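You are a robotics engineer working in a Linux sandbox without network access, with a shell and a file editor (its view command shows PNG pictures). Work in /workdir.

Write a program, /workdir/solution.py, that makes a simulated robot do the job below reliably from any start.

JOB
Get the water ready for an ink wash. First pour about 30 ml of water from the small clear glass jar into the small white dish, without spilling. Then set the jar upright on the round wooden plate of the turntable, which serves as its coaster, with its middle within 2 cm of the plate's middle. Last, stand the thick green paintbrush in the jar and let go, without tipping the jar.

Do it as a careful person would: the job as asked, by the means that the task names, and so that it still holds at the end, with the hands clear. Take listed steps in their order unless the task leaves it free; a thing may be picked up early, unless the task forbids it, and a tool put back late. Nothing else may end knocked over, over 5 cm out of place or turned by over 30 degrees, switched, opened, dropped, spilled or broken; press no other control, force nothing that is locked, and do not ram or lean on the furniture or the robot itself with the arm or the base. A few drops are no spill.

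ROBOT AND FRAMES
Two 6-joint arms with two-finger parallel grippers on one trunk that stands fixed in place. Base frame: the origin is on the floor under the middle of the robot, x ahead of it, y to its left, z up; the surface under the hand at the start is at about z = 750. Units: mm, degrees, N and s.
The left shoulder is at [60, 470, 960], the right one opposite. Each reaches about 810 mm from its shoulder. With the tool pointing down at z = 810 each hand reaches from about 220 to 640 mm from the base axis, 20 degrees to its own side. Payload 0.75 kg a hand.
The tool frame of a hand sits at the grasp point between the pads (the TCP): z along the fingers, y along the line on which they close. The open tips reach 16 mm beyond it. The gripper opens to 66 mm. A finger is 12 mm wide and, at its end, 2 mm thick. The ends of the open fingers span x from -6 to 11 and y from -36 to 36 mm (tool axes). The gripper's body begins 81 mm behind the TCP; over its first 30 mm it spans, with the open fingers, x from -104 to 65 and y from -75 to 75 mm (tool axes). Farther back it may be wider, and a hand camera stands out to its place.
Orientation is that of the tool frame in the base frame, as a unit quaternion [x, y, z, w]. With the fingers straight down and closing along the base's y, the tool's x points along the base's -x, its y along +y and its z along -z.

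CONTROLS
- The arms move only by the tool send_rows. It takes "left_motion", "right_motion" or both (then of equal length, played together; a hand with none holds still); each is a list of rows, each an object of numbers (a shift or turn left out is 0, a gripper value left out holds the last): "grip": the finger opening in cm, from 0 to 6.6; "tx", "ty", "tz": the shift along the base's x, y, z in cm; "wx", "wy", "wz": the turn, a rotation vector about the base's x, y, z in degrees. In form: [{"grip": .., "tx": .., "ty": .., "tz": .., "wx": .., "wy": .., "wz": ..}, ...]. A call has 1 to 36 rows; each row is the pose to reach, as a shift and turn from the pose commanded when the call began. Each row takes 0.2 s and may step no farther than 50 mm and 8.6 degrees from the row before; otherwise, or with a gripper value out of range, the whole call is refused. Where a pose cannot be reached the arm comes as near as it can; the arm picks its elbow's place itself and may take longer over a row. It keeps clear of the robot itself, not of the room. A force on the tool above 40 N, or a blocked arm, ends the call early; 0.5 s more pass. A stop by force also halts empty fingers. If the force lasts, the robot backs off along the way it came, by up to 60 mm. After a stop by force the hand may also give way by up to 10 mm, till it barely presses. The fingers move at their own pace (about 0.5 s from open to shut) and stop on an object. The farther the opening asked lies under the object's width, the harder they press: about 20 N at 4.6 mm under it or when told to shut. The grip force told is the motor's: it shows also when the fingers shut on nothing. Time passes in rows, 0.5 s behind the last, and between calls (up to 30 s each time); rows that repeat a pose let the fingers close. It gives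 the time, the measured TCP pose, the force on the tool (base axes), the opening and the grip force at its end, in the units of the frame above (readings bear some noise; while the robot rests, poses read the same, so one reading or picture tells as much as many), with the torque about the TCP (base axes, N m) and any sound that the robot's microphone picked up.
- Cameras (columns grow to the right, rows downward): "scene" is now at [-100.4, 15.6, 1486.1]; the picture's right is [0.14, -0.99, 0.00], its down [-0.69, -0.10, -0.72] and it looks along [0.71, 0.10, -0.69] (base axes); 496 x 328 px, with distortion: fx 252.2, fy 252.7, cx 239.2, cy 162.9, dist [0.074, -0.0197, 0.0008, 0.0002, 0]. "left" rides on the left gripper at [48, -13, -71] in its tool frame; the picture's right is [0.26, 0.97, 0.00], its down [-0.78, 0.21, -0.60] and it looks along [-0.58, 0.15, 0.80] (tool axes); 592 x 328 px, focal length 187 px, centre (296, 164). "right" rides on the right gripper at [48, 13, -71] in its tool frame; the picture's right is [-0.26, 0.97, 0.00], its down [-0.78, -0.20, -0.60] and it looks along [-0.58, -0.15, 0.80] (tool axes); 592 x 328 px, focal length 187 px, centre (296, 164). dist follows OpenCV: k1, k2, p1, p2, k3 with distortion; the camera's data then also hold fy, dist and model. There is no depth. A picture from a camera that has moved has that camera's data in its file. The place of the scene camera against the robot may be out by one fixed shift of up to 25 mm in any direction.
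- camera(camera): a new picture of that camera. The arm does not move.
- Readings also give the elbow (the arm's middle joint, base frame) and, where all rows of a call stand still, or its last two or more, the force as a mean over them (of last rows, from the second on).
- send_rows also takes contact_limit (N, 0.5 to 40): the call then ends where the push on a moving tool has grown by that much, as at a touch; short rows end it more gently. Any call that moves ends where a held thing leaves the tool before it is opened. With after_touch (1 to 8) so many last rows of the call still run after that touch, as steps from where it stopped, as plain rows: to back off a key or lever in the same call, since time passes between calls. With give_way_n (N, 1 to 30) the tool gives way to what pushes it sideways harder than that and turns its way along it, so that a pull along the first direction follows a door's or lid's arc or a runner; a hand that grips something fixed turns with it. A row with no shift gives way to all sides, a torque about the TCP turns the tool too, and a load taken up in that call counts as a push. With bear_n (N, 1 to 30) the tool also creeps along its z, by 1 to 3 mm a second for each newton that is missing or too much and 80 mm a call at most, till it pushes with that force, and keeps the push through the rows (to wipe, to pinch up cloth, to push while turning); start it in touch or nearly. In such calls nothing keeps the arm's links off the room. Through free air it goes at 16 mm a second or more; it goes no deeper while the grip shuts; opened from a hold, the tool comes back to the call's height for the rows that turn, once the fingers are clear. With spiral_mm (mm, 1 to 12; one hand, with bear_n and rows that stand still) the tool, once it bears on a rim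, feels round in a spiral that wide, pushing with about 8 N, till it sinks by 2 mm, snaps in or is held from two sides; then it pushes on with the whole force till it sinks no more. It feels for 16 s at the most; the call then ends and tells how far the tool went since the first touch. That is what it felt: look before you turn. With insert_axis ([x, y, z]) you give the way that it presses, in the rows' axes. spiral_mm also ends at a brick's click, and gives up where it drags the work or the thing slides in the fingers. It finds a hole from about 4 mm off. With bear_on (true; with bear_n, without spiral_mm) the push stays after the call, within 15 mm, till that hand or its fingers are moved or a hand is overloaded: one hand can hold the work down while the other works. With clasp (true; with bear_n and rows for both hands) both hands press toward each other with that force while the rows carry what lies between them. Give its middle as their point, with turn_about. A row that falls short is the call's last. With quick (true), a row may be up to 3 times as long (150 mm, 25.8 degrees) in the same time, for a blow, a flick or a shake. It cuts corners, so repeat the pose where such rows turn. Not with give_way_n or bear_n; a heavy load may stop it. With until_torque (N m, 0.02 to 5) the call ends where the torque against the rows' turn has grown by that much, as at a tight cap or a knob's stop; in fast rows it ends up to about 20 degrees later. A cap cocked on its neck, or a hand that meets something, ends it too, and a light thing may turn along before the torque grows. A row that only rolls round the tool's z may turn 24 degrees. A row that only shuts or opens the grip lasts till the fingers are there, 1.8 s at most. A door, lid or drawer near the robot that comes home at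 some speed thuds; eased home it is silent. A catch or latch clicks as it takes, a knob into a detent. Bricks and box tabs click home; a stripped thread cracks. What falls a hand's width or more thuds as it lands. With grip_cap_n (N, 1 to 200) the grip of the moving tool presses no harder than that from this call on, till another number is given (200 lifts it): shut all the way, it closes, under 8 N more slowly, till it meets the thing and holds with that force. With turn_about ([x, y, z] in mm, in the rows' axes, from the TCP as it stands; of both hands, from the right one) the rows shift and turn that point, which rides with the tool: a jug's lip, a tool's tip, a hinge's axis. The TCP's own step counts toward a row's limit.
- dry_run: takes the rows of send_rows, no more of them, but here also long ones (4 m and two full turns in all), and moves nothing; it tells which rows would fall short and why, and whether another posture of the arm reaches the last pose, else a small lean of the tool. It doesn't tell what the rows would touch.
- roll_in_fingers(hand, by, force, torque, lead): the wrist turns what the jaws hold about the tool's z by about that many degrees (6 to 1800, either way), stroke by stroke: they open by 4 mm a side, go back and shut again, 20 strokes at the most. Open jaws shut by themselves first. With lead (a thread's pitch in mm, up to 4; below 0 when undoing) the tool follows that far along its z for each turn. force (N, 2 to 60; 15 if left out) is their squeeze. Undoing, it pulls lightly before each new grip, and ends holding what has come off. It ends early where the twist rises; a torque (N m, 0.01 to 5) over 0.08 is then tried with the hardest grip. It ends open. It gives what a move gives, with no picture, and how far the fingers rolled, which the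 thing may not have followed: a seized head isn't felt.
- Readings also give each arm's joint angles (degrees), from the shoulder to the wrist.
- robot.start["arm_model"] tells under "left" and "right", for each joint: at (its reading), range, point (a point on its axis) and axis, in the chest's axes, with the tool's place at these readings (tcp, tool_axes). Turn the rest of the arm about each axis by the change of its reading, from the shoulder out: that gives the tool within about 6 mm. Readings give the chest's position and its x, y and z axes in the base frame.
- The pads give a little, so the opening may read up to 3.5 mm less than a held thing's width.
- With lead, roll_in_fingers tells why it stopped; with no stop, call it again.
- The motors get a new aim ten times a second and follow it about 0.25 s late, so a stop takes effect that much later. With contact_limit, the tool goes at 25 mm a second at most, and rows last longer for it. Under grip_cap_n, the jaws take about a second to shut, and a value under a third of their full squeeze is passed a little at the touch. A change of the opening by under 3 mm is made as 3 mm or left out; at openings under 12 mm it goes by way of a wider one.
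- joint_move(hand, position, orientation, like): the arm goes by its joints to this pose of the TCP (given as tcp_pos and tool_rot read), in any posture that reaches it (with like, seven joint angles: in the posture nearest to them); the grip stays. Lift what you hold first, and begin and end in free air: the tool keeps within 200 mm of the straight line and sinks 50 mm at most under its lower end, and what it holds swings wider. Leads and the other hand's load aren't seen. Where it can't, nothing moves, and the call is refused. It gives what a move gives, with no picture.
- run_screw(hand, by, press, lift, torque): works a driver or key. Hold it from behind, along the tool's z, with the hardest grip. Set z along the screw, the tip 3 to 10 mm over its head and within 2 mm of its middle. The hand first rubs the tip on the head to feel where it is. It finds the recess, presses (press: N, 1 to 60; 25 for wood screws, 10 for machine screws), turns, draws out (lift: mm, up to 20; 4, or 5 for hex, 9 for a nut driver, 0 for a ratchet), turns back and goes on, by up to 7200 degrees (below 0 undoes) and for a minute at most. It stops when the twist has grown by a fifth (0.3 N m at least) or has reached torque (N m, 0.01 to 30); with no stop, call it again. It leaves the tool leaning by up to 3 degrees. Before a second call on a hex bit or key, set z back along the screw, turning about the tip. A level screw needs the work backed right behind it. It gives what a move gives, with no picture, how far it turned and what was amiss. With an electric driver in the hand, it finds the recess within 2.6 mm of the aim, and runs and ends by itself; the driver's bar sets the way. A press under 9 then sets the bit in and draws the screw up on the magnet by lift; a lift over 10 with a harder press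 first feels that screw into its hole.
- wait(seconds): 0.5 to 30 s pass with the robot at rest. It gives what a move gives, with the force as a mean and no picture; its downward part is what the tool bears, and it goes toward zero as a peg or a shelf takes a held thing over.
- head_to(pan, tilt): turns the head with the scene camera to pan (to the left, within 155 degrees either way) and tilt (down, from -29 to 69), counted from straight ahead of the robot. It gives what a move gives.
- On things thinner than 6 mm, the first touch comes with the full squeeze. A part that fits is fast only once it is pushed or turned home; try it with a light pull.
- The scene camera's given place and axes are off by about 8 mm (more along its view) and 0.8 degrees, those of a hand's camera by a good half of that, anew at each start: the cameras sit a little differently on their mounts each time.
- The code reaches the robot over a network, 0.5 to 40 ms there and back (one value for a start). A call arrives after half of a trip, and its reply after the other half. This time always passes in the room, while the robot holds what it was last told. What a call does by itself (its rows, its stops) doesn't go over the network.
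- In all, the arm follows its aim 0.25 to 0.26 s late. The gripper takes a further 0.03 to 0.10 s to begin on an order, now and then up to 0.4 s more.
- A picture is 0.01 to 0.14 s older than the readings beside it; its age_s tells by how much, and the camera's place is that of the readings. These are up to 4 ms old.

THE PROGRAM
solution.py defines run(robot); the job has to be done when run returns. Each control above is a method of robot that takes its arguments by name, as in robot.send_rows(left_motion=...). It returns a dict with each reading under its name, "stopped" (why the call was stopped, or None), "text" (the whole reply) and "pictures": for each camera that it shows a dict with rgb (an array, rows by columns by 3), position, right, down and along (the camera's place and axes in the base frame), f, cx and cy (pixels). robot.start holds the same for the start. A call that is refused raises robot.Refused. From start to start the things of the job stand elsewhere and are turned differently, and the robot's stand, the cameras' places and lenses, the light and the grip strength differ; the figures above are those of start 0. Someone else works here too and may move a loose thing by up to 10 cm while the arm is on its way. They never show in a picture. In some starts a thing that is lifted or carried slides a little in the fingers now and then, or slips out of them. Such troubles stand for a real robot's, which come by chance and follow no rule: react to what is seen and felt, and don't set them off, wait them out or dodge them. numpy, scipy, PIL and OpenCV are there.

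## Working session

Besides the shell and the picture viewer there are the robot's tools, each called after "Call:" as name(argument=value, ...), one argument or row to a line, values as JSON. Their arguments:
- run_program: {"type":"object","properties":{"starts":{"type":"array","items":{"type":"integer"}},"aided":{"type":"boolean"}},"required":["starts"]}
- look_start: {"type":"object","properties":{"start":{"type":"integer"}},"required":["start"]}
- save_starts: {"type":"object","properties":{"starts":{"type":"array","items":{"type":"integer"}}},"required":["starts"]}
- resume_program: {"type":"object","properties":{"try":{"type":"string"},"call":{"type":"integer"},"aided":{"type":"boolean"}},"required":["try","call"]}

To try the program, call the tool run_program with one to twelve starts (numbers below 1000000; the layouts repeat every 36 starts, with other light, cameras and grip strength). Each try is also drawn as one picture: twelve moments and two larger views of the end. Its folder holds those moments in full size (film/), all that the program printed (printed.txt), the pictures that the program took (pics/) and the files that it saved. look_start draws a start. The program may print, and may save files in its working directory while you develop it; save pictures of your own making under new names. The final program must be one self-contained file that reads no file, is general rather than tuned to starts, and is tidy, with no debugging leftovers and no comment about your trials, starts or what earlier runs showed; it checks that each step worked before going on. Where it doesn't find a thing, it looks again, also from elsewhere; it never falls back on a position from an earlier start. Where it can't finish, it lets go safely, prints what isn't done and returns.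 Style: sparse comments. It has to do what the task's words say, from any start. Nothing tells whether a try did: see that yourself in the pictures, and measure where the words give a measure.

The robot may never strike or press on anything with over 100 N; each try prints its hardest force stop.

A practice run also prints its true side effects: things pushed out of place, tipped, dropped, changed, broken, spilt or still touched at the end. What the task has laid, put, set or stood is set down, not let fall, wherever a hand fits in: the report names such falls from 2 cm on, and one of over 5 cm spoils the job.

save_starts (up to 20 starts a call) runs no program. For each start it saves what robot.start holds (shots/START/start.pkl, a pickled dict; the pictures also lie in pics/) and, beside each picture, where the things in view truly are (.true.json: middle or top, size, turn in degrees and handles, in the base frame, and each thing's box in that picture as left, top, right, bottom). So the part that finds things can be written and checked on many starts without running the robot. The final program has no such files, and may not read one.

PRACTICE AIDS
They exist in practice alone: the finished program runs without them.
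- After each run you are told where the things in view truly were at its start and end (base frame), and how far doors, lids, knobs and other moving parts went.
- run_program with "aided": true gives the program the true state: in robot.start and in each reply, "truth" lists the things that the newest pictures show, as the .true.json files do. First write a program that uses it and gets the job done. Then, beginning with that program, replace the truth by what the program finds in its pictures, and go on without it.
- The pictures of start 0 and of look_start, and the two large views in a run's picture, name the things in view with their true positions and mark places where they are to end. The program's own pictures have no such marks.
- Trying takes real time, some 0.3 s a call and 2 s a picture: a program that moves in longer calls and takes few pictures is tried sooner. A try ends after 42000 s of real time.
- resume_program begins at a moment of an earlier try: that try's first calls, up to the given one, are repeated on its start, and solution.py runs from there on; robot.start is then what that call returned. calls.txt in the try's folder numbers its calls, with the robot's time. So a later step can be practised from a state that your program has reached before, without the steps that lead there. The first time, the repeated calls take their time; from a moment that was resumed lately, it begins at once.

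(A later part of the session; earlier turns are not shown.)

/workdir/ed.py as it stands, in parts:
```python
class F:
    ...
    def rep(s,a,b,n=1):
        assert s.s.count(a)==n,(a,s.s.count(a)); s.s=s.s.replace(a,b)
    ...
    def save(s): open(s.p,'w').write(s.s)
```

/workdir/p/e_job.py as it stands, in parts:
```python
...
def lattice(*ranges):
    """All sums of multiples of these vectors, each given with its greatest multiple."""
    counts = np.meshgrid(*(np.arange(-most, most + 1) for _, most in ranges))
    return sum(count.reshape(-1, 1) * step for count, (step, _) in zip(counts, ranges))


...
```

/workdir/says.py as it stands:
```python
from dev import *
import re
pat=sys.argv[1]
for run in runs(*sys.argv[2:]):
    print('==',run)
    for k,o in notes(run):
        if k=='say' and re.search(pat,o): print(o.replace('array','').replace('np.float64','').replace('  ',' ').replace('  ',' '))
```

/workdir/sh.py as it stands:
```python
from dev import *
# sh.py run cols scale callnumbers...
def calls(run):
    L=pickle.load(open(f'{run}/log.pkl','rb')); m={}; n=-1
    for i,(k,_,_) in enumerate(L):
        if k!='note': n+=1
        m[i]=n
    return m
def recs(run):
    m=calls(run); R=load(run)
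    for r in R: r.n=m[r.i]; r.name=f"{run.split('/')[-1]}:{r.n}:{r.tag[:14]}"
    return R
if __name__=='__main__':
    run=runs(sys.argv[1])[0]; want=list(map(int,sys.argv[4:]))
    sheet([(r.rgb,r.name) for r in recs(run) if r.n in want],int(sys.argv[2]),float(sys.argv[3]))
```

```bash
cd /workdir && cat p/e_job.py
```

```text
PLATE_TOP = TABLE + PLATE.height
# Points on the jar's outside, from the middle of its rim, with z along its axis.
JAR_SKIN = np.concatenate([circles(-depth * UP, UP, 31 if depth < 12 else 35, 24) for depth in np.linspace(0, 87, 30)])
MOUTH, ML_PER_MM = 28.3, 3.57
WANTED, ENOUGH = 30, 25
# A short, brisk dip keeps the water from running down the glass. It has to pass the level that is to remain.
DIP, OVERSHOOT = (0.3, 0.45, 0.6, 0.72, 0.83, 0.92, 1, 1, 0.4), 4.9
AHEAD, GAP = -16, 5
# The jar travels so low that, should it slip, it comes to stand while its rim is still between the fingers.
LOW, OVER = 11, 16
PINCH_LEAN, PINCH_FLARE, PINCH_DEPTH = 25, 15, 18
BRUSH_GRIP, BRUSH_SLANT = 125, 9
POURING, PLACING, STANDING = "pouring the water", "setting the jar on the plate", "standing the brush in the jar"


class Lost(Exception):
    """A thing is no longer where it was seen or held."""


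def lattice(*ranges):
    """All sums of multiples of these vectors, each given with its greatest multiple."""
    counts = np.meshgrid(*(np.arange(-most, most + 1) for _, most in ranges))
    return sum(count.reshape(-1, 1) * step for count, (step, _) in zip(counts, ranges))


def square(step, most):
    return lattice(*((step * axis, most) for axis in np.eye(3)[:2]))


def cube(step, most):
    return lattice(*((step * axis, most) for axis in np.eye(3)))


def apart(a, b):
    return norm(flat(a - b))


def solve(matrix, values):
    return np.linalg.lstsq(matrix, values, rcond=None)[0]


def brim_tilt(depth):
    """The tilt at which water that stands `depth` below the jar's rim comes to its lip."""
    return np.degrees(np.arctan2(depth, MOUTH))


# How the jar sits in a hand: the middle of its rim and its axis in tool axes, the fingers' opening, how well it showed.
Hold = namedtuple("Hold", "arm rim axis width seen")


class Job:
    def __init__(self, robot):
        readings = dict(robot.start)
        self.robot = robot
        self.left, self.right = Arm(robot, "left", readings), Arm(robot, "right", readings)
        self.done = set()
        self.places = {}
        self.hold = None
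        self.brush_rest = None
        self.brush_lifted = False
        self.first_depth = None
        self.tip_axis = None
        self.dips = 0

    # Looking

    def park(self, arm):
        p, spot = arm.pose()[0], vec(300, 400 * arm.side, 1060)
        if p[2] < 960:
            arm.move(vec(*p[:2], 970))
        if norm(p - spot) > 30:
            arm.move(spot, leaning(arm.outward(spot), 15), 66)

    def other(self, arm):
        return self.right if arm is self.left else self.left

    def ground(self, point):
        return PLATE_TOP if PLATE in self.places and apart(point, self.places[PLATE]) < PLATE.radius else TABLE

    def see(self, view, kind, near=None, within=None, least=0.62):
        """The best sight of the thing, or None. A fainter one will do where the thing is expected."""
        def merit(sight):
            return sight.seen + 0.12 * (near is not None and apart(sight.centre, near) < 30)

        sights = kind.find(view, near, within)
        if kind is JAR:
            # The edges of the dish can pass for the jar's rim.
            dish = self.see(view, DISH, least=0.88)
            sights += kind.find(view, near, within, PLATE_TOP)
            sights = [s for s in sights if not dish or view.beside(s.centre, dish.centre) > 32]
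        return max((s for s in sights if merit(s) > least), key=merit, default=None)

    def note(self, arm, kind, sight):
        self.places[kind] = arm.level(sight, (self.ground(sight.centre) if kind is JAR else TABLE) + kind.height)
        return self.places[kind]

    def search(self, arm, kind, distance=200):
        """Look where the thing was, then all over the work area, and confirm it from close by."""
        sweep = [vec(x, y * arm.side, 800) for x, y in
                 ((430, 230), (530, 90), (370, 60), (470, -80), (570, 280), (330, 330), (640, 120), (470, 420))]
        last = [self.places[kind]] if kind in self.places else []
        self.park(self.other(arm))
        for (far, yaw), spot in product(((300, 0), (240, -30)), last + sweep):
            arm.move(*arm.viewpoint(spot, far, yaw=yaw * arm.side), 66)
            view = View(arm)
            for thing in (JAR, DISH, PLATE):
                glimpse = thing is not kind and thing not in self.places and self.see(view, thing)
                if glimpse:
                    self.places[thing] = glimpse.centre
            sight = self.see(view, kind, self.places.get(kind))
            if sight:
                arm.move(*arm.viewpoint(sight.centre, distance))
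                view = View(arm)
                sight = self.see(view, kind, sight.centre, 130, 0.7)
            if sight:
                self.note(arm, kind, sight)
                return view, sight
        raise Failed(f"the {kind.name} is not to be seen")

    # Moving with care

    def go(self, arm, p, R, **options):
        """Move with a load. A stop is tried once more, unless the fingers are empty."""
        for _ in range(2):
            if arm.settle(p, R, **options) and arm.width() > 1.5:
                return
            if arm.width() < 1.5:
                break
        raise Lost

    def hover(self, arm, p, R):
        if arm.reaches(*arm.pose()):
            self.go(arm, p + 11 * UP, R, within=2.5, step=6, spin=2)

    def touch_down(self, arm, p, give):
        """Lower the tool to p and on, till the soft arm stays `give` mm behind its command, or more well above p."""
        behind = 0
        while behind < give + max(0, arm.pose()[0][2] - p[2] - 9):
            aim = arm.pose()[0] + 4 * arm.downward()
            if aim[2] < p[2] - 25:
                raise Lost
            if not arm.move(aim, step=2):
                break
            behind = max(0, behind + min(4, arm.pose()[0][2] - aim[2]) - 0.5)
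        say('down', arm.pose()[0] - p, behind) #dbg

    def release(self, arm, opening=28):
        self.hold = self.brush_rest = None
        arm.move(grip=opening, hold=2)
        p, R = arm.pose()
        for _ in range(3):
            if arm.move(p - 70 * R[:, 2], step=10):
                break

    # The jar

    def pinch_pose(self, arm, rim):
        """The jar is wider than the hand, so its wall is pinched, along the slope from neck to shoulder."""
        out = arm.outward(rim)
        wall, flare = rim - JAR.radius * arm.side * np.cross(UP, out), turn(-arm.side * PINCH_FLARE * out)
        # More lean gives the reach for a far plate, but shows the rim more nearly edge on.
        least = PINCH_LEAN + np.interp(apart(self.places[PLATE], arm.shoulder), (705, 735), (0, 5))
        for lean in np.arange(least, 56, 2):
            R = flare @ leaning(out, lean)
            tips = wall + PINCH_DEPTH * flare @ (out * sin(lean) / cos(lean) / 2 - UP)
            p = tips - R @ vec(3.5, 0, 16)
            if arm.reaches(p, R) and arm.reaches(p - 100 * R[:, 2], R):
                return p, R
        raise Failed("the jar is out of reach")

    def approach_jar(self, arm):
        """Bring the fingers to just above the jar. Gives the water's depths below the rim, as gauged on the way."""
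        rim, depths = self.places[JAR], []
        for back in (100, 70, 45):
            for _ in range(4):
                p, R = self.pinch_pose(arm, rim)
                arm.move(p - back * R[:, 2], R, 28, step=20)
                view = View(arm)
                sight = self.see(view, JAR, rim, 120)
                if not sight:
                    break
                water = JAR.gauge(view, sight)
                say('water', water.depth, water.wet, swing(sight.normal, water.normal)) #dbg
                if water.wet > 0.5:
                    sight = water
                    depths.append(water.depth)
                before, rim = rim, self.note(arm, JAR, sight)
                if norm(rim - before) < back / 4:
                    break
            else:
                raise Lost
            if not sight and back < 100:
                raise Lost
        return depths

    def take_jar(self, arm):
        rim = self.places[JAR]
        for most in (16, 13, 8):
            p, R = self.pinch_pose(arm, rim)
            arm.move(p, R, step=8)
            sight = JAR.follow(View(arm), rim, UP, cube(1.1, 6), tilt=4)
            rim = sight.centre
            miss = self.pinch_pose(arm, rim)[0] - arm.pose()[0]
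            say('in', sight.seen, miss, swing(UP, sight.normal), arm.lift[2], arm.offsets) #dbg
            if sight.seen < 0.45 or norm(miss) > most:
                raise Lost
            if abs(miss @ R[:, 1]) < 4 and norm(flat(miss)) < 5 and -2 < miss[2] < 4.5:
                break
        p, R = arm.pose()
        self.hold = Hold(arm, (rim - p) @ R, UP @ R, 0, 1)
        arm.move(grip=0, hold=4)
        self.watch_jar(standing=True)
        lifted = arm.pose()[0] + (LOW + 1) * UP
        self.go(arm, lifted, None, within=4, step=5)
        if self.ground(rim) == TABLE and apart(rim, self.roomy(rim)) > 4:
            self.go(arm, lifted + self.roomy(rim) - rim, None, within=4, step=8)
        self.watch_jar()
        self.check_grip(-1)

    def rim(self):
        p, R = self.hold.arm.pose()
        return p + R @ self.hold.rim

    def tilt(self):
        return norm(swing(UP, self.hold.arm.pose()[1] @ self.hold.axis))

    def watch_jar(self, standing=False):
        """Measure anew how the jar sits in the fingers. While it still stands, it cannot have slid far."""
        def credit(sight):
            # A finger's edge can pass for the rim of a jar that has moved up into the hand, which it never does.
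            return sight.seen * (standing or (sight.centre - rim) @ R[:, 2] > -7)

        arm = self.hold.arm
        if arm.width() < 1.5:
            raise Lost
        view, (p, R) = View(arm), arm.pose()
        rim, axis, inward = self.rim(), R @ self.hold.axis, R[:, 1]
        out = np.cross(inward, axis)
        sight, slid = JAR.fit(view, rim, axis, axis, pinched=True), False
        if standing:
            sight = JAR.follow(view, rim, axis, cube(1.1, 6), p, square(3, 1), pinched=True)
        elif credit(sight) < 0.85 * self.hold.seen or abs(arm.width() - self.hold.width) > 0.25:
            turns = lattice((4 * inward, 4), (3.5 * out, 4)) + 7 * arm.side * arm.outward(rim)
            shifts = lattice((1.7 * axis, 7), (2.2 * out, 3), (1.5 * inward, 1)) - 10 * axis
            rival = JAR.follow(view, rim, axis, shifts, p, turns, tilt=8, pinched=True)
            slid = credit(rival) > credit(sight) + 0.15
            sight = rival if slid else sight
        seen = credit(sight)
        water = sight #dbg
        if sight.normal[2] > cos(36):
            water = JAR.gauge(view, sight, np.arange(33, 52, 0.5), lattice((2 * inward, 3), (2 * out, 3)), True)
            sight = water if water.wet > 0.45 and credit(water) else sight
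        elif not (slid and seen > 0.55):
            # Without the water's edge the rim tells the axis poorly, so that is kept unless the jar has slid.
            sight = JAR.fit(view, sight.centre, axis, axis, tilt=0.02, pinched=True)
        say('held', seen, (sight.centre - p) @ R, 'axis', sight.normal @ R * 57.3, 'tilt', norm(swing(UP, sight.normal)), 'w', arm.width(), 'wet', water.wet, water.depth, 'true', [SPY.truth.get('water jar', {}).get(k) for k in ('centre', 'tilt')]) #dbg
        self.hold = self.hold._replace(width=arm.width())
        if seen < 0.2:
            raise Lost
        self.hold = Hold(arm, (sight.centre - p) @ R, sight.normal @ R, arm.width(), seen)
        return view

    def has_slid(self):
        return abs(self.hold.arm.width() - self.hold.width) > 0.15

    def check_grip(self, most):
        """The jar has to be taken anew once its rim has slid to `most` mm beyond the TCP."""
        if self.has_slid():
            self.watch_jar()
        if self.hold.rim[2] > most:
            say('slid too far') #dbg
            raise Lost

    def check_steady(self, before):
        """A jar that has shifted while being tipped would pour too soon or too late."""
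        self.check_grip(1)
        if norm(self.hold.rim - before.rim) > 5.5 or abs(self.hold.width - before.width) > 1.2:
            raise Lost

    def jar_pose(self, point, out, tilt=0.0, lip=False):
        """Tool pose that has the middle of the rim, or the lip, at this point; and the jar's skin then."""
        arm, rim, axis = self.hold[:3]
        jar = turn(-arm.side * tilt * out) @ axes(UP, out)
        R = jar @ axes(axis, np.cross(vec(0, 1, 0), axis)).T
        centre = point - lip * JAR.radius * arm.side * jar[:, 1]
        return centre - R @ rim, R, centre + JAR_SKIN @ jar.T

    def upright_pose(self, spot, height):
        return self.jar_pose(vec(*spot[:2], height), self.hold.arm.outward(spot))[:2]

    def rise_needed(self, skin, margin):
        """How far the jar has to go up to clear table, dish and plate."""
        ground = np.full(len(skin), TABLE)
        for kind in (DISH, PLATE):
            over = np.linalg.norm((skin - self.places[kind])[:, :2], axis=1) < kind.radius + margin
            ground[over] = np.maximum(ground[over], TABLE + kind.height + 1)
        return np.max(ground - skin[:, 2])

    def roomy(self, spot):
        """The nearest spot on the table at which the jar has room beside dish and plate."""
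        for kind in (DISH, PLATE):
            away = flat(spot - self.places[kind])
            spot = spot + unit(away) * max(0, kind.radius + 54 - norm(away))
        return spot

    def carry(self, goal, most):
        """Take the jar upright to above the goal, round what is in the way and no higher than need be."""
        arm, start = self.hold.arm, self.rim()
        spots = np.linspace(start, goal, int(apart(start, goal) / 70) + 2)[1:-1]
        if self.ground(start) == self.ground(goal) == PLATE_TOP:
            spots = []
        for spot in [*map(self.roomy, spots), goal]:
            rim = self.rim()
            if apart(rim, spot) < 8:
                continue
            if apart(rim, start) > 8:
                self.watch_jar()
                self.check_grip(most)
            floor = min(self.ground(rim), self.ground(spot)) + JAR.height
            height = max(self.rise_needed(flat(place) + JAR_SKIN, 8) for place in np.linspace(rim, spot, 20))
            room, step = (OVER, 22) if height > floor + 2 else (LOW, 14)
            height += room
            if not arm.reaches(*self.upright_pose(spot, height), 598):
                raise Lost
            if height > rim[2] + 8:
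                self.go(arm, *self.upright_pose(rim, height), within=6, step=step, spin=3)
            self.go(arm, *self.upright_pose(spot, height), within=6, step=step, spin=3)
            say('leg', spot, height - floor, self.rim() - flat(spot) - height * UP) #dbg

    def set_down(self, goal):
        arm = self.hold.arm
        for _ in range(2):
            p, R = self.upright_pose(goal, self.ground(goal) + JAR.height)
< truncated lines 336-411 >
...      try:
            arm.follow(self.tilting(0, 28))
            self.watch_dish(10, 0.12)
            self.check_steady(upright)
            arm.follow(self.tilting(28, brim - 10))
            self.watch_jar()
            self.check_steady(upright)
            SPY.truth and say('  tilt', self.tilt(), SPY.truth['water jar']['tilt'], 'jar-dish error', self.rim() - 43 * arm.pose()[1] @ self.hold.axis - self.places[DISH] + 12.5 * UP - (vec(*SPY.truth['water jar']['centre']) - SPY.truth['mixing dish']['centre']), self.tip_axis * 10) #dbg
            self.go(arm, *self.pour_pose(brim - 6, AHEAD, GAP), step=4, spin=1.5)
            self.check_steady(upright)
            say('ready', self.tilt(), SPY.truth.get('water jar', {}).get('tilt'), 'brim', brim, 'peak', peak, 'depth', depth, 'amount', amount) #dbg
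            self.dips += 1
            tilts = [brim - 2] + [brim + part * (peak - brim) for part in DIP] + [brim - 4]
            if arm.follow([self.pour_pose(tilt, AHEAD, GAP) for tilt in tilts] + self.tilting(brim - 10, 35)):
                self.watch_jar()
        finally:
            if arm.width() > 1.5:
                arm.follow(self.tilting(min(self.tilt(), brim - 10), 0))

    def gauge_dish(self):
        """How much water the dish holds, or None if no water's edge shows in it."""
        for distance in (200, 170, 230):
            water = DISH.gauge(*self.search(self.left, DISH, distance))
            if not self.dips:
                return 0
            say('GAUGE', water.wet, water.depth, DISH.volume(water.depth)) #dbg
            if water.wet > 0.75 and 4 < water.depth < 21:
                return DISH.volume(water.depth)
        return None

    def pour(self):
        arm = self.left
        if PLATE not in self.places or not self.dips:
            self.search(arm, PLATE, 300)
        while True:
            poured = self.gauge_dish()
            if poured is not None and poured >= ENOUGH:
                break
            if self.dips > 3:
                raise Failed("too little water has gone into the dish")
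            self.search(arm, JAR)
            depths = self.approach_jar(arm)
            if not depths:
                raise Lost
            depth = np.median(depths)
            if not self.dips:
                self.first_depth = depth
            if poured is None:
                poured = (depth - self.first_depth) * ML_PER_MM
                if poured >= ENOUGH:
                    break
            self.take_jar(arm)
            self.dip(depth, WANTED - poured)
            water = DISH.gauge(*self.watch_dish(16, 0))
            say('EARLY', water.seen, water.wet, water.depth, DISH.volume(water.depth)) #dbg
            if water.wet > 0.5 and DISH.volume(water.depth) < ENOUGH - 2:
                self.put_aside()
            else:
                self.put_on_plate()
        print(f"The dish holds about {poured:.0f} ml.")

    # The jar on the plate

    def jar_offset(self):
        """How far the jar stands from the plate's middle, as one picture shows them both."""
        arm = self.right
        self.park(self.left)
        for distance in (300, 340, 320):
            arm.move(*arm.viewpoint(self.places[PLATE] + 30 * UP, distance), 66)
            view = View(arm)
            plate, jar = self.see(view, PLATE, self.places[PLATE], 120), self.see(view, JAR, self.places[PLATE], 120)
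            if plate and jar:
                offset = flat(turn(swing(plate.normal, UP)) @ (jar.centre - plate.centre))
                self.note(arm, PLATE, plate)
                say('offset', offset, SPY.truth and vec(*SPY.truth['water jar']['centre']) - SPY.truth['turntable plate']['centre']) #dbg
                return offset
        raise Lost

    def jar_hand(self):
        """The right hand centres the jar where the left one has fallen short, unless it is out of its reach."""
        jar = self.places[JAR]
        return self.left if self.ground(jar) == TABLE and apart(jar, self.right.shoulder) > 640 else self.right

    def place_jar(self):
        for _ in range(5):
            try:
                self.search(self.jar_hand(), JAR)
            except Failed:
                self.search(self.other(self.jar_hand()), JAR)
            arm = self.jar_hand()
            if self.ground(self.places[JAR]) == TABLE:
                self.search(arm, PLATE, 300)
                self.search(arm, JAR)
            elif norm(self.jar_offset()) < 11:
                return
            self.approach_jar(arm)
            self.take_jar(arm)
            self.put_on_plate()
        raise Failed("the jar is off the plate's middle")

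    # The brush

    def see_brush(self, near, within):
        """The lying brush, or None. One that shows through the jar may be standing in it, and does not count."""
        view, jar = View(self.right), self.places[JAR] - 35 * UP
        brush = lying_brush(view, flat(near) + (self.ground(near) + 7) * UP, within)
        say('brush', brush and (brush.tip + 95 * brush.along, brush.along * 57.3), SPY.truth.get('ink brush', {}).get('centre')) #dbg
        if brush and min(view.beside(brush.tip + place * brush.along, jar) for place in (FERRULE_END, 190)) > 45:
            return brush
        return None

    def search_brush(self):
        arm, plate = self.right, self.places[PLATE]
        for x, y in ((0, -150), (-100, -150), (80, -180), (0, -270), (-110, -270), (-150, 0), (-60, 160), (110, -20)):
            spot = vec(plate[0] + x, plate[1] + y, TABLE)
            arm.move(*arm.viewpoint(spot, 330), 66)
            brush = self.see_brush(spot, 280)
            if brush:
                return brush
        raise Failed("the brush is not to be seen")

    def approach_brush(self):
        arm, brush = self.right, self.search_brush()
        for height in (140, 85):
            for _ in range(3):
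                before = brush.tip + BRUSH_GRIP * brush.along
                arm.move(before + height * UP - (30 + 0.3 * height) * brush.along, axes(-UP, -brush.along), 44)
                seen = self.see_brush(before, 200)
                brush = seen or brush
                if norm(brush.tip + BRUSH_GRIP * brush.along - before) < 20:
                    break
        return brush

    def pinch_brush(self, brush, place):
        """Shut the fingers on the lying brush, `place` mm from its tip."""
        arm, grip, across = self.right, brush.tip + place * brush.along, np.cross(UP, brush.along)
        # The hand leans away from the plate, with the fingertips down at the table.
        R = axes(sin(6) * across * np.sign(across @ (self.places[PLATE] - grip)) - cos(6) * UP, -brush.along)
        p = flat(grip) + (self.ground(grip) + 1.5) * UP - R @ vec(3.5, 0, 16.5)
        arm.move(vec(*p[:2], arm.pose()[0][2]), R, 27)
        for _ in range(3):
            arm.settle(p - 24 * R[:, 2], R, step=15)
            seen = brush_near(View(arm), brush, across)
            if not seen:
                raise Lost
            miss = (seen.tip + seen.along * ((grip - seen.tip) @ seen.along) - grip) @ across
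            say('aside', miss, seen.along * 57.3, arm.pose()[0] + 24 * R[:, 2] - p) #dbg
            if abs(miss) > 15:
                raise Lost
            grip, p = grip + miss * across, p + miss * across
            if abs(miss) < 3:
                break
        self.hover(arm, p, R)
        self.touch_down(arm, p, 3)
        self.brush_rest = p, R
        if not arm.move(grip=0, hold=4):
            arm.move(grip=0, hold=4)

    def take_brush(self):
        def room(place):
            return apart(brush.tip + place * brush.along, plate) - PLATE.radius

        def ease(place):
            return arm.reaches(brush.tip + place * brush.along, axes(-UP, -brush.along), 590), room(place)

        arm, plate, brush = self.right, self.places[PLATE], self.approach_brush()
        if -15 < room(BRUSH_GRIP) < 28:
            # With no room for a finger beside the plate, the brush is first drawn away by one end.
            self.pinch_brush(brush, max((42, 172), key=ease))
            p, R = self.brush_rest
            self.brush_rest = p + 45 * unit(flat(brush.tip + BRUSH_GRIP * brush.along - plate)), R
            self.lay_brush_back()
            self.release(arm)
            brush = self.approach_brush()
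        self.pinch_brush(brush, BRUSH_GRIP)
        self.go(arm, arm.pose()[0] + 30 * UP, None, within=8, step=8)
        say('width', arm.width()) #dbg
        if not 4 < arm.width() < 14:
            raise Lost

    def brush_pose(self, tip, out):
        """Tool pose that holds the brush nearly upright, its top leaning toward `out`, with its tip there."""
        R = axes(out * cos(BRUSH_SLANT) - UP * sin(BRUSH_SLANT), -UP)
        return tip - R @ vec(3.5 + BRUSH_GRIP, 0, 10), R

    def lay_brush_back(self):
        arm, (p, R) = self.right, self.brush_rest
        if arm.pose()[0][2] > p[2] + 60:
            self.go(arm, vec(*arm.pose()[0][:2], self.places[JAR][2] + BRUSH_GRIP + 45), None, within=10, step=16)
            self.go(arm, vec(*p[:2], arm.pose()[0][2]), None, within=10, step=16)
            self.go(arm, p + 130 * UP, R, within=10, step=16, spin=5)
        self.hover(arm, p, R)
        self.touch_down(arm, p, 3)

    def watch_mouth(self, least):
        """The left hand's pictures of the jar's mouth from several sides, each with the middle of the mouth."""
        eye, jar = self.left, self.places[JAR]
        for yaw, distance, lean in ((15, 240, 40), (-30, 240, 40), (-5, 215, 35), (-40, 220, 40), (25, 220, 35)):
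            eye.move(*eye.viewpoint(jar + 30 * UP, distance, lean, yaw), 66)
            view = View(eye)
            sights = [s for s in JAR.find(view, jar, 70, PLATE_TOP)
                      if s.seen > least and apart(s.centre, jar) < 55 and abs(s.centre[2] - jar[2]) < 16]
            say('mouth', [(s.centre - jar, round(s.seen, 2)) for s in sights]) #dbg
            if sights:
                yield view, max(sights, key=lambda s: s.seen).centre

    def hanging_brush(self, along):
        """The held brush, with its tip counted from the middle of the mouth, from two lines of sight."""
        normals, offsets, heights = [], [], []
        for view, mouth in self.watch_mouth(0.55):
            brush = brush_near(view, Brush(mouth + 25 * along, along), unit(np.cross(along, mouth - view.eye)))
            if not brush:
                continue
            ferrule = brush.tip + FERRULE_END * brush.along
            sight_line = unit(ferrule - view.eye)
            normals.append(unit(np.cross(sight_line, brush.along)))
            heights.append(np.cross(sight_line, normals[-1]))
            offsets.append((normals[-1] @ (ferrule - mouth), heights[-1] @ (ferrule - mouth)))
            say('  line', brush.tip - mouth, swing(along, brush.along)) #dbg
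            if norm(np.cross(normals[0], normals[-1])) > sin(20):
                ferrule = solve(np.r_[normals, 0.3 * np.array(heights)], np.ravel(offsets * vec(1, 0.3), "F"))
                along = unit(solve(np.r_[normals, 0.1 * np.eye(3)], np.r_[np.zeros(len(normals)), along]))
                return Brush(ferrule - FERRULE_END * along, along)
        self.done.discard(PLACING)
        raise Lost

    def brush_in_jar(self):
        stands = any(brush_stands(view, mouth) for view, mouth in self.watch_mouth(0.4))
        say('end', stands, [SPY.truth.get('ink brush', {}).get(k) for k in ('centre', 'tilt', 'foot_top_z')]) #dbg
        self.park(self.left)
        return stands

    def place_brush(self):
        if self.brush_lifted and self.brush_in_jar():
            return
        arm, jar = self.right, self.places[JAR]
        # Turned aside from the forearm's line, where the wrist would lock.
        out = turn(35 * UP) @ arm.outward(jar)
        along = UP * cos(BRUSH_SLANT) + out * sin(BRUSH_SLANT)
        self.take_brush()
        self.brush_lifted = True
        p, R = arm.pose()
        if R[:, 0] @ out > 0:
            # Taken the other way round, it is first turned back above the jar's height.
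            self.go(arm, vec(*p[:2], jar[2] + 40), None, within=10, step=16)
            self.go(arm, arm.pose()[0], leaning(arm.outward(p), 0), within=10)
        self.go(arm, *self.brush_pose(vec(*arm.pose()[0][:2], jar[2] + 35), out), within=10, step=16, spin=5)
        self.go(arm, *self.brush_pose(jar + 35 * along, out), within=4, step=16, spin=4)
        for _ in range(4):
            brush = self.hanging_brush(along)
            miss = 15 * brush.along - brush.tip
            say('hang', brush.tip, brush.along * 57.3, 'miss', miss, [SPY.truth.get('ink brush', {}).get(k) for k in ('centre', 'tilt', 'foot_top_z')], SPY.truth.get('water jar', {}).get('centre'), jar) #dbg
            if brush.along[2] < cos(25):
                raise Lost
            above = arm.pose()[0] + miss
            self.go(arm, above, None, within=3, step=8)
            if norm(miss) < 14:
                break
        else:
            raise Lost
        self.go(arm, above - (15 + JAR.height - 5) * brush.along, None, within=8, step=8)
        View(self.left); say('low', [SPY.truth.get('ink brush', {}).get(k) for k in ('centre', 'tilt', 'foot_top_z')]) #dbg
        self.release(arm, 40)
        self.park(arm)
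        if not self.brush_in_jar():
            raise Lost

    # When something has slipped or was moved

    def free_hands(self):
        """Set down what is still held, and take both hands up."""
        if self.hold:
            if self.hold.arm.width() > 1.5:
                self.put_aside()
            else:
                self.places[JAR] = self.rim()
                self.release(self.hold.arm)
        if self.brush_rest:
            self.park(self.left)
            if self.right.width() > 1.5:
                self.lay_brush_back()
            self.release(self.right)
        for arm in (self.left, self.right):
            p = arm.pose()[0]
            if p[2] < 930:
                arm.move(vec(*p[:2], 940), step=15)

    def attempt(self, work, tries):
        for _ in range(tries):
            try:
                self.free_hands()
                return work()
            except (Lost, self.robot.Refused):
                say('RECOVER', _tb.format_exc().split('\n')[-4:-2], [f.name for f in _tb.extract_tb(__import__('sys').exc_info()[2])]); print('recover', SPY.n, [f.name for f in _tb.extract_tb(__import__('sys').exc_info()[2])][2:]) #dbg
                continue
        raise Failed("things kept slipping or moving")

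    def work(self):
        for name, step in ((POURING, self.pour), (PLACING, self.place_jar), (STANDING, self.place_brush)):
            if name not in self.done:
                step()
                self.done.add(name)
        if norm(self.jar_offset()) > 20:
            self.done.discard(PLACING)
            raise Failed("the jar has been pushed off the plate's middle")
        self.park(self.right)

    def withdraw(self):
        self.park(self.right)
        self.park(self.left)
```

```bash
cd /workdir && sed -n 330,415p p/e_job.py; cat p/x_run.py; cat final.py; cat mk.sh; ls runs | tail -5
```

```text
            say('leg', spot, height - floor, self.rim() - flat(spot) - height * UP) #dbg

    def set_down(self, goal):
        arm = self.hold.arm
        for _ in range(2):
            p, R = self.upright_pose(goal, self.ground(goal) + JAR.height)
            self.hover(arm, p, R)
            if not self.has_slid():
                break
            self.watch_jar()
        self.touch_down(arm, p, 4.5)
        self.places[JAR] = self.rim()
        say('put', [SPY.truth.get('water jar', {}).get(k) for k in ('centre', 'tilt')]) #dbg
        self.release(arm)

    def put_aside(self):
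        """Set the jar down about where it is, but not on the plate's edge."""
        goal = self.rim()
        if apart(goal, self.places[PLATE]) > 85:
            goal = self.roomy(goal)
        self.carry(goal, np.inf)
        self.set_down(goal)

    def landing(self):
        """The spot on the plate that is as near its middle as the hand reaches."""
        arm, plate = self.hold.arm, self.places[PLATE]
        spots = [plate - short * arm.outward(plate) for short in range(0, 69, 2)]
        top = PLATE_TOP + JAR.height + OVER
        return next((spot for spot in spots if arm.reaches(*self.upright_pose(spot, top), 584)), spots[-1])

    def put_on_plate(self):
        self.carry(self.landing(), 6)
        plate = PLATE.follow(self.watch_jar(), self.places[PLATE], UP, square(2, 12), tilt=0.02)
        say('plate', plate.seen, plate.centre - self.places[PLATE], SPY.truth and self.rim() - plate.centre - vec(*SPY.truth['water jar']['centre']) + SPY.truth['turntable plate']['centre'], 'short', apart(self.landing(), self.places[PLATE])) #dbg
        if plate.seen > 0.3 and abs(plate.centre[2] - PLATE_TOP) < 10:
            self.places[PLATE] = vec(*plate.centre[:2], PLATE_TOP)
        if apart(self.rim(), self.places[PLATE]) > 78:
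            self.carry(self.landing(), 6)
        self.set_down(self.landing())

    # Pouring

    def choose_tip_axis(self):
        """The jar tips about the arm's line to the dish, turned till the jar's bottom misses the plate."""
        dish = self.places[DISH]
        for yaw in range(0, 25, 2):
            self.tip_axis = turn(-yaw * UP) @ self.left.outward(dish)
            if apart(dish - 100 * np.cross(UP, self.tip_axis), self.places[PLATE]) > PLATE.radius + 50:
                break
        say('yaw', yaw) #dbg

    def pour_pose(self, tilt, ahead, gap, margin=1):
        """The jar's lip is `ahead` of the dish's middle, and the jar `gap` above what it would touch."""
        p, R, skin = self.jar_pose(self.places[DISH] + ahead * np.cross(UP, self.tip_axis), self.tip_axis, tilt, True)
        return p + UP * (self.rise_needed(skin, margin) + gap), R

    def tilting(self, first, last):
        tilts = np.linspace(first, last, int(abs(last - first) / 2.5) + 2)
        aheads = np.interp(tilts, (0, 28, 48), (-75, -31, AHEAD))
        return [self.pour_pose(tilt, ahead, LOW - tilt / 15, 6) for tilt, ahead in zip(tilts, aheads)]

    def watch_dish(self, reach, least):
        """Measure jar and dish in one picture. At least so much of the dish has to show near its place."""
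        view = self.watch_jar()
        sight = DISH.follow(view, self.places[DISH], UP, cube(2, reach // 2), tilt=0.02)
        say('dish', sight.seen, sight.centre - self.places[DISH]) #dbg
        if sight.seen < least:
            raise Lost
        return view, sight

    def dip(self, depth, amount):
        """Pour this amount from the jar, whose water stands `depth` below its rim."""
        arm, dish = self.left, self.places[DISH]
        brim, peak = brim_tilt(depth), brim_tilt(depth + amount / ML_PER_MM) + OVERSHOOT
        self.choose_tip_axis()
        self.carry(dish - 105 * np.cross(UP, self.tip_axis), 1)
        view, sight = self.watch_dish(24, 0.35)
        line = sight.centre - view.eye
        self.places[DISH] = view.eye + line * (dish[2] - view.eye[2]) / line[2]
        self.check_grip(1)
        upright = self.hold
        try:
            arm.follow(self.tilting(0, 28))
            self.watch_dish(10, 0.12)
            self.check_steady(upright)
            arm.follow(self.tilting(28, brim - 10))


def run(robot):
    job = Job(robot)
    try:
        job.attempt(job.work, 24)
    except Failed as trouble:
        print(f"Stopped: {trouble}.")
        try:
            job.attempt(job.withdraw, 3)
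        except Failed:
            print("A hand could not set its load down.")
    for name in (POURING, PLACING, STANDING):
        if name not in job.done:
            print(f"Not done: {name}.")
import re,ast,builtins
parts=[''.join(l for l in open(f'p/{n}.py') if not l.rstrip().endswith('#dbg')).strip('\n') for n in 'a_arm b_view c_ring d_brush e_job x_run'.split()]
s='\n\n\n'.join(parts)+'\n'
s=re.sub(r'\n{4,}','\n\n\n',s)
open('solution.py','w').write(s)
t=ast.parse(s)
defs={n.name for n in ast.walk(t) if isinstance(n,(ast.FunctionDef,ast.ClassDef))}|{n.id for n in ast.walk(t) if isinstance(n,ast.Name) and isinstance(n.ctx,ast.Store)}|{a.arg for a in ast.walk(t) if isinstance(a,ast.arg)}|{(a.asname or a.name) for n in ast.walk(t) if isinstance(n,(ast.Import,ast.ImportFrom)) for a in n.names}|{n.name for n in ast.walk(t) if isinstance(n,ast.ExceptHandler)}
used={n.id for n in ast.walk(t) if isinstance(n,ast.Name) and isinstance(n.ctx,ast.Load)}
attrs={n.attr for n in ast.walk(t) if isinstance(n,ast.Attribute) and isinstance(n.ctx,ast.Load)}
print('undefined',used-defs-set(dir(builtins)))
print('unused',defs-used-attrs)
print('unused attrs',{n.attr for n in ast.walk(t) if isinstance(n,ast.Attribute) and isinstance(n.ctx,ast.Store)}-attrs)
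print(s.count('\n'),'lines')
for i,l in enumerate(s.split('\n'),1):
    if len(l)>120: print(i,len(l),l)
#!/bin/sh
cd /workdir; cat p/a_arm.py p/b_view.py p/c_ring.py p/d_brush.py p/e_job.py p/${1:-x_run}.py p/z_spy.py > solution.py; python3 -m py_compile solution.py
046_start347
047_start331
047_start336
047_start343
047_start347
```

```bash
cd /workdir && cat t84.py; cat t79.py
```

```text
from sh import *
import re,types
from multiprocessing import Pool
S=code('a_arm','b_view','c_ring','d_brush','e_job')
S.say=lambda *a:None; S.SPY=types.SimpleNamespace(truth={})
num=lambda o:[float(v) for v in re.findall(r'-?\d+\.?\d*',o.replace('None','0'))]
def one(run):
    held={int(num(o)[0]):num(o) for k,o in notes(run) if k=='say' and '] held' in o and 'None, None' not in o}
    out=[]; J=S.Job.__new__(S.Job); J.hold=None; last=''
    for r in recs(run):
        if r.n in held:
            h=held[r.n]; arm=view(S,r).arm
            if last.startswith('take_jar') or J.hold is None: J.hold=S.Hold(arm,np.array(h[2:5]),S.unit(h[5:8]),h[9],h[1])
            else:
                J.hold=J.hold._replace(arm=arm); lost=0
                try: J.watch_jar()
                except S.Lost: lost=1
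                out.append((run[5:].replace('_start',':'),r.n,lost,h[15],h[8]-h[15],J.tilt()-h[15],J.hold.rim[2],h[4],J.hold.seen,h[1]))
        last=r.tag
    return out
with Pool(2) as P: O=sum(P.map(one,runs(*sys.argv[1:])),[])
A=np.array([o[2:] for o in O]); print(len(O),'lost',A[:,0].sum(),'tilt err old %.2f new %.2f'%(np.abs(A[:,2]).mean(),np.abs(A[:,3]).mean()))
for o in O:
    if o[2] or abs(o[5])>4 or abs(o[4])>4 or abs(o[6]-o[7])>5: print('%s %d lost%d T%.0f eold %.0f enew %.0f z %.0f/%.0f seen %.2f/%.2f'%o)
from dev import *
import re
it=[]; it2=[]
for run in sorted(glob.glob(f'runs/{sys.argv[1]}_*')):
    P=sorted(glob.glob(run+'/pics/*.png'))[3:]
    i=[k for k,f in enumerate(P) if 'right' in f][0]
    s=run.split('start')[1]
    it.append((cv2.imread(P[i-1])[0:200,196:436,::-1],s+' dish'))
    L=[f for f in P if 'left' in f][-1]
    it.append((cv2.imread(L)[0:200,176:416,::-1],s+' end'))
sheet(it,6,1.0)
```

```bash
cd /workdir && PYTHONPATH=. python3 - <<'E'
from ed import F
f=F('p/e_job.py')
f.rep("lattice((1.7 * axis, 7), (2.2 * out, 3), (1.5 * inward, 1)) - 10 * axis","lattice((1.7 * axis, 8), (2.2 * out, 3), (1.5 * inward, 1)) - 9 * axis")
f.save()
E
time python3 t84.py 040 047; python3 final.py; ./mk.sh
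```

```text
200 lost 0.0 tilt err old 0.70 new 0.73
040:10 84 lost0 T4 eold 5 enew 5 z -1/-1 seen 0.45/0.45
040:303 28 lost0 T1 eold 2 enew 6 z -16/-7 seen 0.43/0.38
040:307 30 lost0 T0 eold 5 enew 5 z -11/-11 seen 0.50/0.50
040:307 34 lost0 T13 eold -1 enew 1 z -6/4 seen 0.47/0.68
047:343 36 lost0 T38 eold 6 enew -0 z -11/-10 seen 0.87/0.87
undefined set()
unused {None, 'run', '__init__', '_'}
unused attrs set()
1232 lines
real	0m54.122s
user	1m22.861s
sys	0m1.885s
```

```bash
cd /workdir && python3 says.py 'held|slid|RECOVER' 040_start303 | head -30; python3 says.py 'held|slid|RECOVER' 040_start307 | head -30
```

```text
== runs/040_start303
[25] held 0.38 [ -3.5 26.7 -12.4] axis [-27.1 -13. -48.8] tilt 6.47 w 6.10 wet 0.66 44.44 true [[400.0, 95.0, 794.0], 0]
[28] held 0.38 [-4.4 25.9 -6.9] axis [-29.3 -14.6 -47.1] tilt 2.69 w 6.10 wet 0.75 41.12 true [[400.0, 94.0, 805.0], 1]
[30] held 0.47 [-4.6 25.8 -7.3] axis [-28.9 -15.1 -47.1] tilt 0.59 w 6.10 wet 0.68 42.11 true [[436.0, 135.0, 803.0], 2]
[32] held 0.45 [-4.5 26.7 -6.2] axis [-26.3 -13.7 -49. ] tilt 3.42 w 5.70 wet 0.57 41.53 true [[476.0, 168.0, 803.0], 3]
[34] held 0.56 [-4. 26.9 -7.2] axis [-26.9 -12.8 -49. ] tilt 1.07 w 5.30 wet 0.54 39.53 true [[511.0, 210.0, 805.0], 1]
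[36] held 0.52 [-4.2 26.9 -6.2] axis [-24.7 -13.3 -50. ] tilt 27.34 w 5.30 wet 0.69 43.77 true [[524.0, 229.0, 812.0], 27]
[38] held 0.56 [-3.6 26.1 -6.5] axis [-24.7 -13.3 -50. ] tilt 43.18 w 5.30 wet 0 None true [[529.0, 234.0, 818.0], 43]
[41] held 0.57 [-4.1 26.3 -7.1] axis [-23.2 -14.4 -50.4] tilt 34.20 w 5.30 wet 0.51 48.50 true [[525.0, 232.0, 814.0], 35]
[44] held 0.63 [-3.5 26.2 -7.1] axis [-24. -14. -50.1] tilt 1.44 w 5.30 wet 0.53 47.16 true [[500.0, 145.0, 804.0], 2]
[46] held 0.66 [-3.4 27.1 -5.5] axis [-23.1 -11.7 -51.1] tilt 2.30 w 4.90 wet 0.49 46.78 true [[486.0, 86.0, 802.0], 3]
[48] held 0.63 [-2.4 27.3 -4.4] axis [-21.3 -10.4 -52.2] tilt 2.28 w 4.90 wet 0.53 47.10 true [[470.0, 28.0, 802.0], 2]
[50] held 0.63 [-1.9 27.5 -2.4] axis [-19.7 -8. -53.2] tilt 3.35 w 4.60 wet 0.61 46.35 true [[447.0, 11.0, 803.0], 2]
[53] held 0.64 [-1.9 27.9 -2.2] axis [-20.2 -8.7 -52.9] tilt 2.44 w 4.20 wet 0.57 46.76 true [[436.0, -81.0, 879.0], 2]
[82] held 0.54 [ -3.7 -26.6 -4.9] axis [-26. 14.3 -49. ] tilt 3.13 w 4.60 wet 0.59 41.13 true [[421.0, -89.0, 839.0], 1]
[86] held 0.66 [ 0.3 -27. 2.2] axis [-23.5 11.5 -51. ] tilt 3.84 w 4.60 wet 0.59 45.25 true [[413.0, -83.0, 840.0], 3]
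[86] slid too far
[86] RECOVER [' File "solution.py", line 775, in check_grip', ' raise Lost'] ['attempt', 'work', 'place_jar', 'take_jar', 'check_grip']
[112] held 0.47 [ -4.9 -26.7 -7.8] axis [-22.5 15. -50.5] tilt 0.67 w 4.60 wet 0.60 48.15 true [[458.0, -134.0, 839.0], 0]
[115] held 0.42 [ -4.7 -26.7 -7.4] axis [-23.3 14.7 -50.3] tilt 0.68 w 4.60 wet 0.61 46.82 true [[459.0, -137.0, 850.0], 1]
[117] held 0.38 [ -4.4 -26.1 -8.4] axis [-22.7 15.1 -50.4] tilt 0.20 w 4.60 wet 0.58 47.70 true [[463.0, -149.0, 851.0], 0]
== runs/040_start307
[25] held 0.52 [ -3.8 25.2 -10.9] axis [-26.9 -16. -48. ] tilt 4.26 w 5.20 wet 0.64 30.65 true [[581.0, 247.0, 795.0], 2]
[28] held 0.54 [ -5.2 25.5 -12.1] axis [-22.4 -17.7 -49.7] tilt 2.97 w 5.20 wet 0.57 41.00 true [[580.0, 248.0, 807.0], 3]
[30] held 0.50 [ -3.9 25.1 -11. ] axis [-26.6 -16.1 -48.1] tilt 4.95 w 5.20 wet 0.66 30.63 true [[552.0, 270.0, 807.0], 0]
[34] held 0.68 [-0.1 28.4 3.7] axis [-25. -5.3 -51.3] tilt 12.11 w 4.80 wet 0.57 35.72 true [[532.0, 277.0, 800.0], 13]
[34] slid too far
[34] RECOVER [' File "solution.py", line 775, in check_grip', ' raise Lost'] ['attempt', 'work', 'pour', 'dip', 'watch_dish', 'check_grip']
[66] held 0.56 [ -4.6 25.2 -10.9] axis [-22.5 -16.7 -50. ] tilt 2.06 w 5.20 wet 0.53 39.99 true [[530.0, 282.0, 795.0], 2]
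[68] held 0.49 [-3.6 25. -9.8] axis [-25.9 -15.2 -48.8] tilt 3.56 w 5.20 wet 0.63 32.04 true [[528.0, 283.0, 803.0], 2]
[70] held 0.54 [ -4.9 24.9 -11.9] axis [-20.8 -17.3 -50.5] tilt 5.52 w 5.20 wet 0.69 43.47 true [[528.0, 293.0, 805.0], 3]
[72] held 0.52 [ -4.8 24.4 -12.3] axis [-20.7 -17. -50.7] tilt 28.19 w 5.20 wet 0.63 45.39 true [[537.0, 318.0, 815.0], 29]
[74] held 0.49 [ -5. 24.7 -11.8] axis [-20.7 -17. -50.7] tilt 44.55 w 5.20 wet 0 None true [[538.0, 327.0, 814.0], 45]
[77] held 0.50 [-4.4 26.4 -9.1] axis [-25.1 -17.3 -48.5] tilt 34.82 w 5.20 wet 0.62 41.86 true [[534.0, 324.0, 813.0], 35]
[80] held 0.59 [ -4.3 25.6 -11. ] axis [-22.1 -16.6 -50.2] tilt 3.36 w 5.00 wet 0.58 49.09 true [[528.0, 228.0, 805.0], 4]
[82] held 0.54 [ -4.5 25.3 -11.5] axis [-21. -16.2 -50.8] tilt 1.37 w 5.00 wet 0.49 52.75 true [[522.0, 165.0, 802.0], 0]
[84] held 0.49 [ -4.3 25.1 -11.3] axis [-21.8 -15.4 -50.7] tilt 1.30 w 5.00 wet 0.57 48.53 true [[513.0, 116.0, 801.0], 2]
[86] held 0.50 [ -4.4 25.1 -11.7] axis [-20.6 -16.2 -50.9] tilt 1.07 w 5.00 wet 0.57 53.16 true [[503.0, 115.0, 800.0], 1]
[89] held 0.52 [ -4.3 24.6 -12.2] axis [-20.7 -15.3 -51.2] tilt 0.82 w 5.00 wet 0.56 49.92 true [[503.0, -27.0, 845.0], 2]
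[116] held 0.50 [ -5. -25.6 -9.2] axis [-22.4 16.3 -50.2] tilt 2.39 w 5.00 wet 0.74 50.47 true [[513.0, -25.0, 840.0], 2]
[119] held 0.54 [ -5.1 -25.9 -9.2] axis [-22.4 16. -50.2] tilt 1.54 w 5.00 wet 0.70 50.58 true [[511.0, -26.0, 854.0], 2]
[121] held 0.54 [ -5. -25.7 -9.4] axis [-22.2 16.5 -50.2] tilt 0.56 w 5.00 wet 0.70 50.98 true [[513.0, -50.0, 849.0], 1]
```

```bash
cd /workdir && cat p/c_ring.py; cat sh.py | head -60
```

```text
def circles(centres, normals, radius, count):
    """Points round the circles, counterclockwise about their normals."""
    u = np.cross(normals, vec(0.6, 0.8, 0))
    u /= np.linalg.norm(u, axis=-1, keepdims=True)
    angles = np.arange(count)[:, None] * 360 / count
    spokes = cos(angles) * u[..., None, :] + sin(angles) * np.cross(normals, u)[..., None, :]
    return centres[..., None, :] + np.asarray(radius)[..., None, None] * spokes


def outline(view, points):
    """Pixels of closed curves seen from above, their outward normals and which of them show."""
    pixels = view.pixels(points)
    normals = (np.roll(pixels, -1, -2) - np.roll(pixels, 1, -2))[..., ::-1] * vec(-1, 1)
    return pixels, normals / (np.linalg.norm(normals, axis=-1, keepdims=True) + 1e-9), view.shows(points)


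def scores(view, cue, points):
    pixels, normals, shown = outline(view, points)
    total = np.sum(np.clip(cue(view, pixels, normals), -0.3, 1) * shown, -1)
    return total / np.maximum(shown.sum(-1), 0.6 * points.shape[-2])


def trace(view, cue, points, reach):
    """Find a curve near these points. Gives its misses for other points, and how many could show."""
    pixels, normals, shown = outline(view, points)
    steps = np.arange(-reach, reach + 0.1, 0.5)
    offsets, strength = peaks(cue(view, pixels[:, None] + steps[:, None] * normals[:, None], normals[:, None]), steps)
    found, good = pixels + offsets[:, None] * normals, shown & (strength > 0.5)
    return lambda others: np.sum((view.pixels(others) - found) * normals, 1)[good], max(shown.sum(), 0.6 * len(points))


def softened(misses):
    return np.sign(misses) * np.sqrt(np.log1p((misses / 0.7) ** 2))


def dark_line(view, pixels, normals):
    beside = np.minimum(sample(view.grey, pixels + 3 * normals), sample(view.grey, pixels - 3 * normals))
    return (beside - sample(view.grey, pixels)) / 0.12


def white_inside(view, pixels, normals):
    inside, outside, beyond = (sample(view.blue, pixels + step * normals) for step in (-1.5, 1.5, 6))
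    white = sample(view.tint, pixels - 3 * normals) > -0.25
    return np.minimum(inside - outside, 2 * (inside - beyond)) * white / 0.35


def light_inside(view, pixels, normals):
    return (sample(view.grey, pixels - 2 * normals) - sample(view.grey, pixels + 2 * normals)) / 0.1


def water_inside(view, pixels, normals):
    """Water is darker in red, or bluer, than what lies round it."""
    total = 0
    for image in (-view.red, view.tint):
        inner, inside, outside = (sample(image, pixels + step * normals) for step in (-5, -1.25, 1.25))
        total = total + np.maximum(np.minimum(inside - outside, 2 * (inner - outside)), 0)
    return total / 0.11


Sight = namedtuple("Sight", "centre normal seen depth wet")


class Round:
    """A kind of thing that is known by the circle at its top, and by the edge of the water in it."""

    def __init__(self, name, radius, height, cue, water_cue=None, bore=None):
        self.name, self.radius, self.height, self.cue = name, radius, height, cue
        self.water_cue, self.bore = water_cue, bore

    def water(self, centre, normal, depth, count, level):
        """The water's edge: square to the thing's axis, or else `level`."""
        middle = centre - np.multiply.outer(depth, normal)
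        points = circles(middle, normal, np.interp(depth, *self.bore), count)
        return points - level * (points - middle[..., None, :])[..., 2:] * normal / normal[2]

    def volume(self, depth):
        depths = np.linspace(depth, self.bore[0][-1], 50)
        return np.pi * np.mean(np.interp(depths, *self.bore) ** 2) * (depths[-1] - depth) / 1000

    def fit(self, view, centre, normal, expected=UP, tilt=3.0, depth=None, pinched=False):
        """Fit the rim, and with a `depth` the water too. A pinched thing has its wall at the outer pad."""
        cues = [self.cue] if depth is None else [self.cue, self.water_cue]

        def curves(x):
            normal = turn(x[3:6]) @ expected
            rim = circles(x[:3], normal, self.radius, 96)
            return [rim] + [self.water(x[:3], normal, d, 96, pinched) for d in x[6:]]

        def misses(x):
            return [miss(points) for (miss, _), points in zip(traces, curves(x))]

        def priors(x):
            inward = view.tool[:, 1] * view.arm.side
            off_pad = ((curves(x)[0] - view.tcp) @ inward).min() + view.arm.width() / 2 + 0.4 if pinched else 0
            return np.r_[x[3:6] / tilt, (x[:3] - centre) / 30, 1.5 * off_pad]

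        x = np.r_[centre, swing(expected, normal), [] if depth is None else depth]
        for reach in (5, 3, 2) if depth is None else (3, 2):
            traces = [trace(view, cue, points, reach) for cue, points in zip(cues, curves(x))]
            x = least_squares(lambda x: np.r_[softened(np.concatenate(misses(x))), priors(x)], x, max_nfev=15).x
        seen = [np.sum(np.abs(miss) < 1) / count for miss, (_, count) in zip(misses(x), traces)]
        return Sight(x[:3], turn(x[3:6]) @ expected, seen[0], *((x[6], seen[1]) if len(cues) > 1 else (None, 0)))

    def follow(self, view, centre, normal, shifts, pivot=np.zeros(3), turns=np.zeros((1, 3)), **options):
        """The best sight near this one, among these shifts and these turns about the pivot."""
        guesses = []
        for R in turn(turns):
            centres = pivot + R @ (centre - pivot) + shifts
            merit = scores(view, self.cue, circles(centres, R @ normal, self.radius, int(self.radius)))
            guesses.append((merit.max(), centres[merit.argmax()], R @ normal))
        guesses.sort(key=lambda guess: -guess[0])
        return max((self.fit(view, c, n, normal, **options) for _, c, n in guesses[:3]), key=lambda s: s.seen)

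    def gauge(self, view, sight, depths=None, turns=np.zeros((1, 3)), pinched=False):
        """The sight with the water's depth below the rim, and the axis, among these turns, that suits the water."""
        depths, guesses = np.arange(self.bore[0][0], self.bore[0][-1], 0.5) if depths is None else depths, []
        for normal in turn(turns) @ sight.normal:
            merit = scores(view, self.water_cue, self.water(sight.centre, normal, depths, 64, pinched))
            guesses.append((merit.max(), normal, depths[merit.argmax()]))
        guesses.sort(key=lambda guess: -guess[0])
        return max((self.fit(view, sight.centre, n, sight.normal, depth=d, pinched=pinched) for _, n, d in guesses[:3]),
                   key=lambda s: s.seen + s.wet)

    def find(self, view, near=None, within=None, floor=TABLE):
        """The likeliest sights of the thing standing upright on `floor`, anywhere in reach unless `within` is given."""
        top = floor + self.height
        near, within = (vec(*near[:2], top), within) if within else (vec(480, 50, top), 400)
        grid = np.arange(-within, within, 1 + max(view.eye[2] - top, 60) / 130 * (self.radius / 30) ** 0.5)
        places = near + np.stack(np.meshgrid(grid, grid, [0]), -1).reshape(-1, 3)
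        u, v = view.pixels(places).T
        reach = min(420 + self.radius, (view.eye[2] - top) / sin(25))
        places = places[(u > 0) & (u < 592) & (v > -10) & (v < 260) & (places[:, 0] < 790)
                        & (np.linalg.norm(places - view.eye, axis=1) < reach)]
        if not len(places):
            return []
        layers = [view.eye + (places - view.eye) * scale for scale in (0.88, 0.92, 0.96, 1, 1.04, 1.08, 1.13)]
        merit = np.concatenate([scores(view, self.cue, circles(layer, UP, self.radius, 32)) for layer in layers])
        centres, sights = np.concatenate(layers), []
        for _ in range(4):
            best = centres[merit.argmax()]
            merit[np.linalg.norm(view.pixels(centres) - view.pixels(best), axis=1) < 4] = -1
            sights.append(self.fit(view, best, UP))
        return [s for s in sights if s.normal[2] > cos(9) and abs(s.centre[2] - top) < 40]


JAR = Round("jar", 30, 87, dark_line, water_inside, ([14, 72], [33.7, 33.7]))
DISH = Round("dish", 44.5, 27, white_inside, water_inside, ([6, 15, 18.5, 21.3], [38.6, 33.6, 30, 24]))
PLATE = Round("plate", 108, 44, light_inside)
from dev import *
# sh.py run cols scale callnumbers...
def calls(run):
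    L=pickle.load(open(f'{run}/log.pkl','rb')); m={}; n=-1
    for i,(k,_,_) in enumerate(L):
        if k!='note': n+=1
        m[i]=n
    return m
def recs(run):
    m=calls(run); R=load(run)
    for r in R: r.n=m[r.i]; r.name=f"{run.split('/')[-1]}:{r.n}:{r.tag[:14]}"
    return R
if __name__=='__main__':
    run=runs(sys.argv[1])[0]; want=list(map(int,sys.argv[4:]))
    sheet([(r.rgb,r.name) for r in recs(run) if r.n in want],int(sys.argv[2]),float(sys.argv[3]))
```

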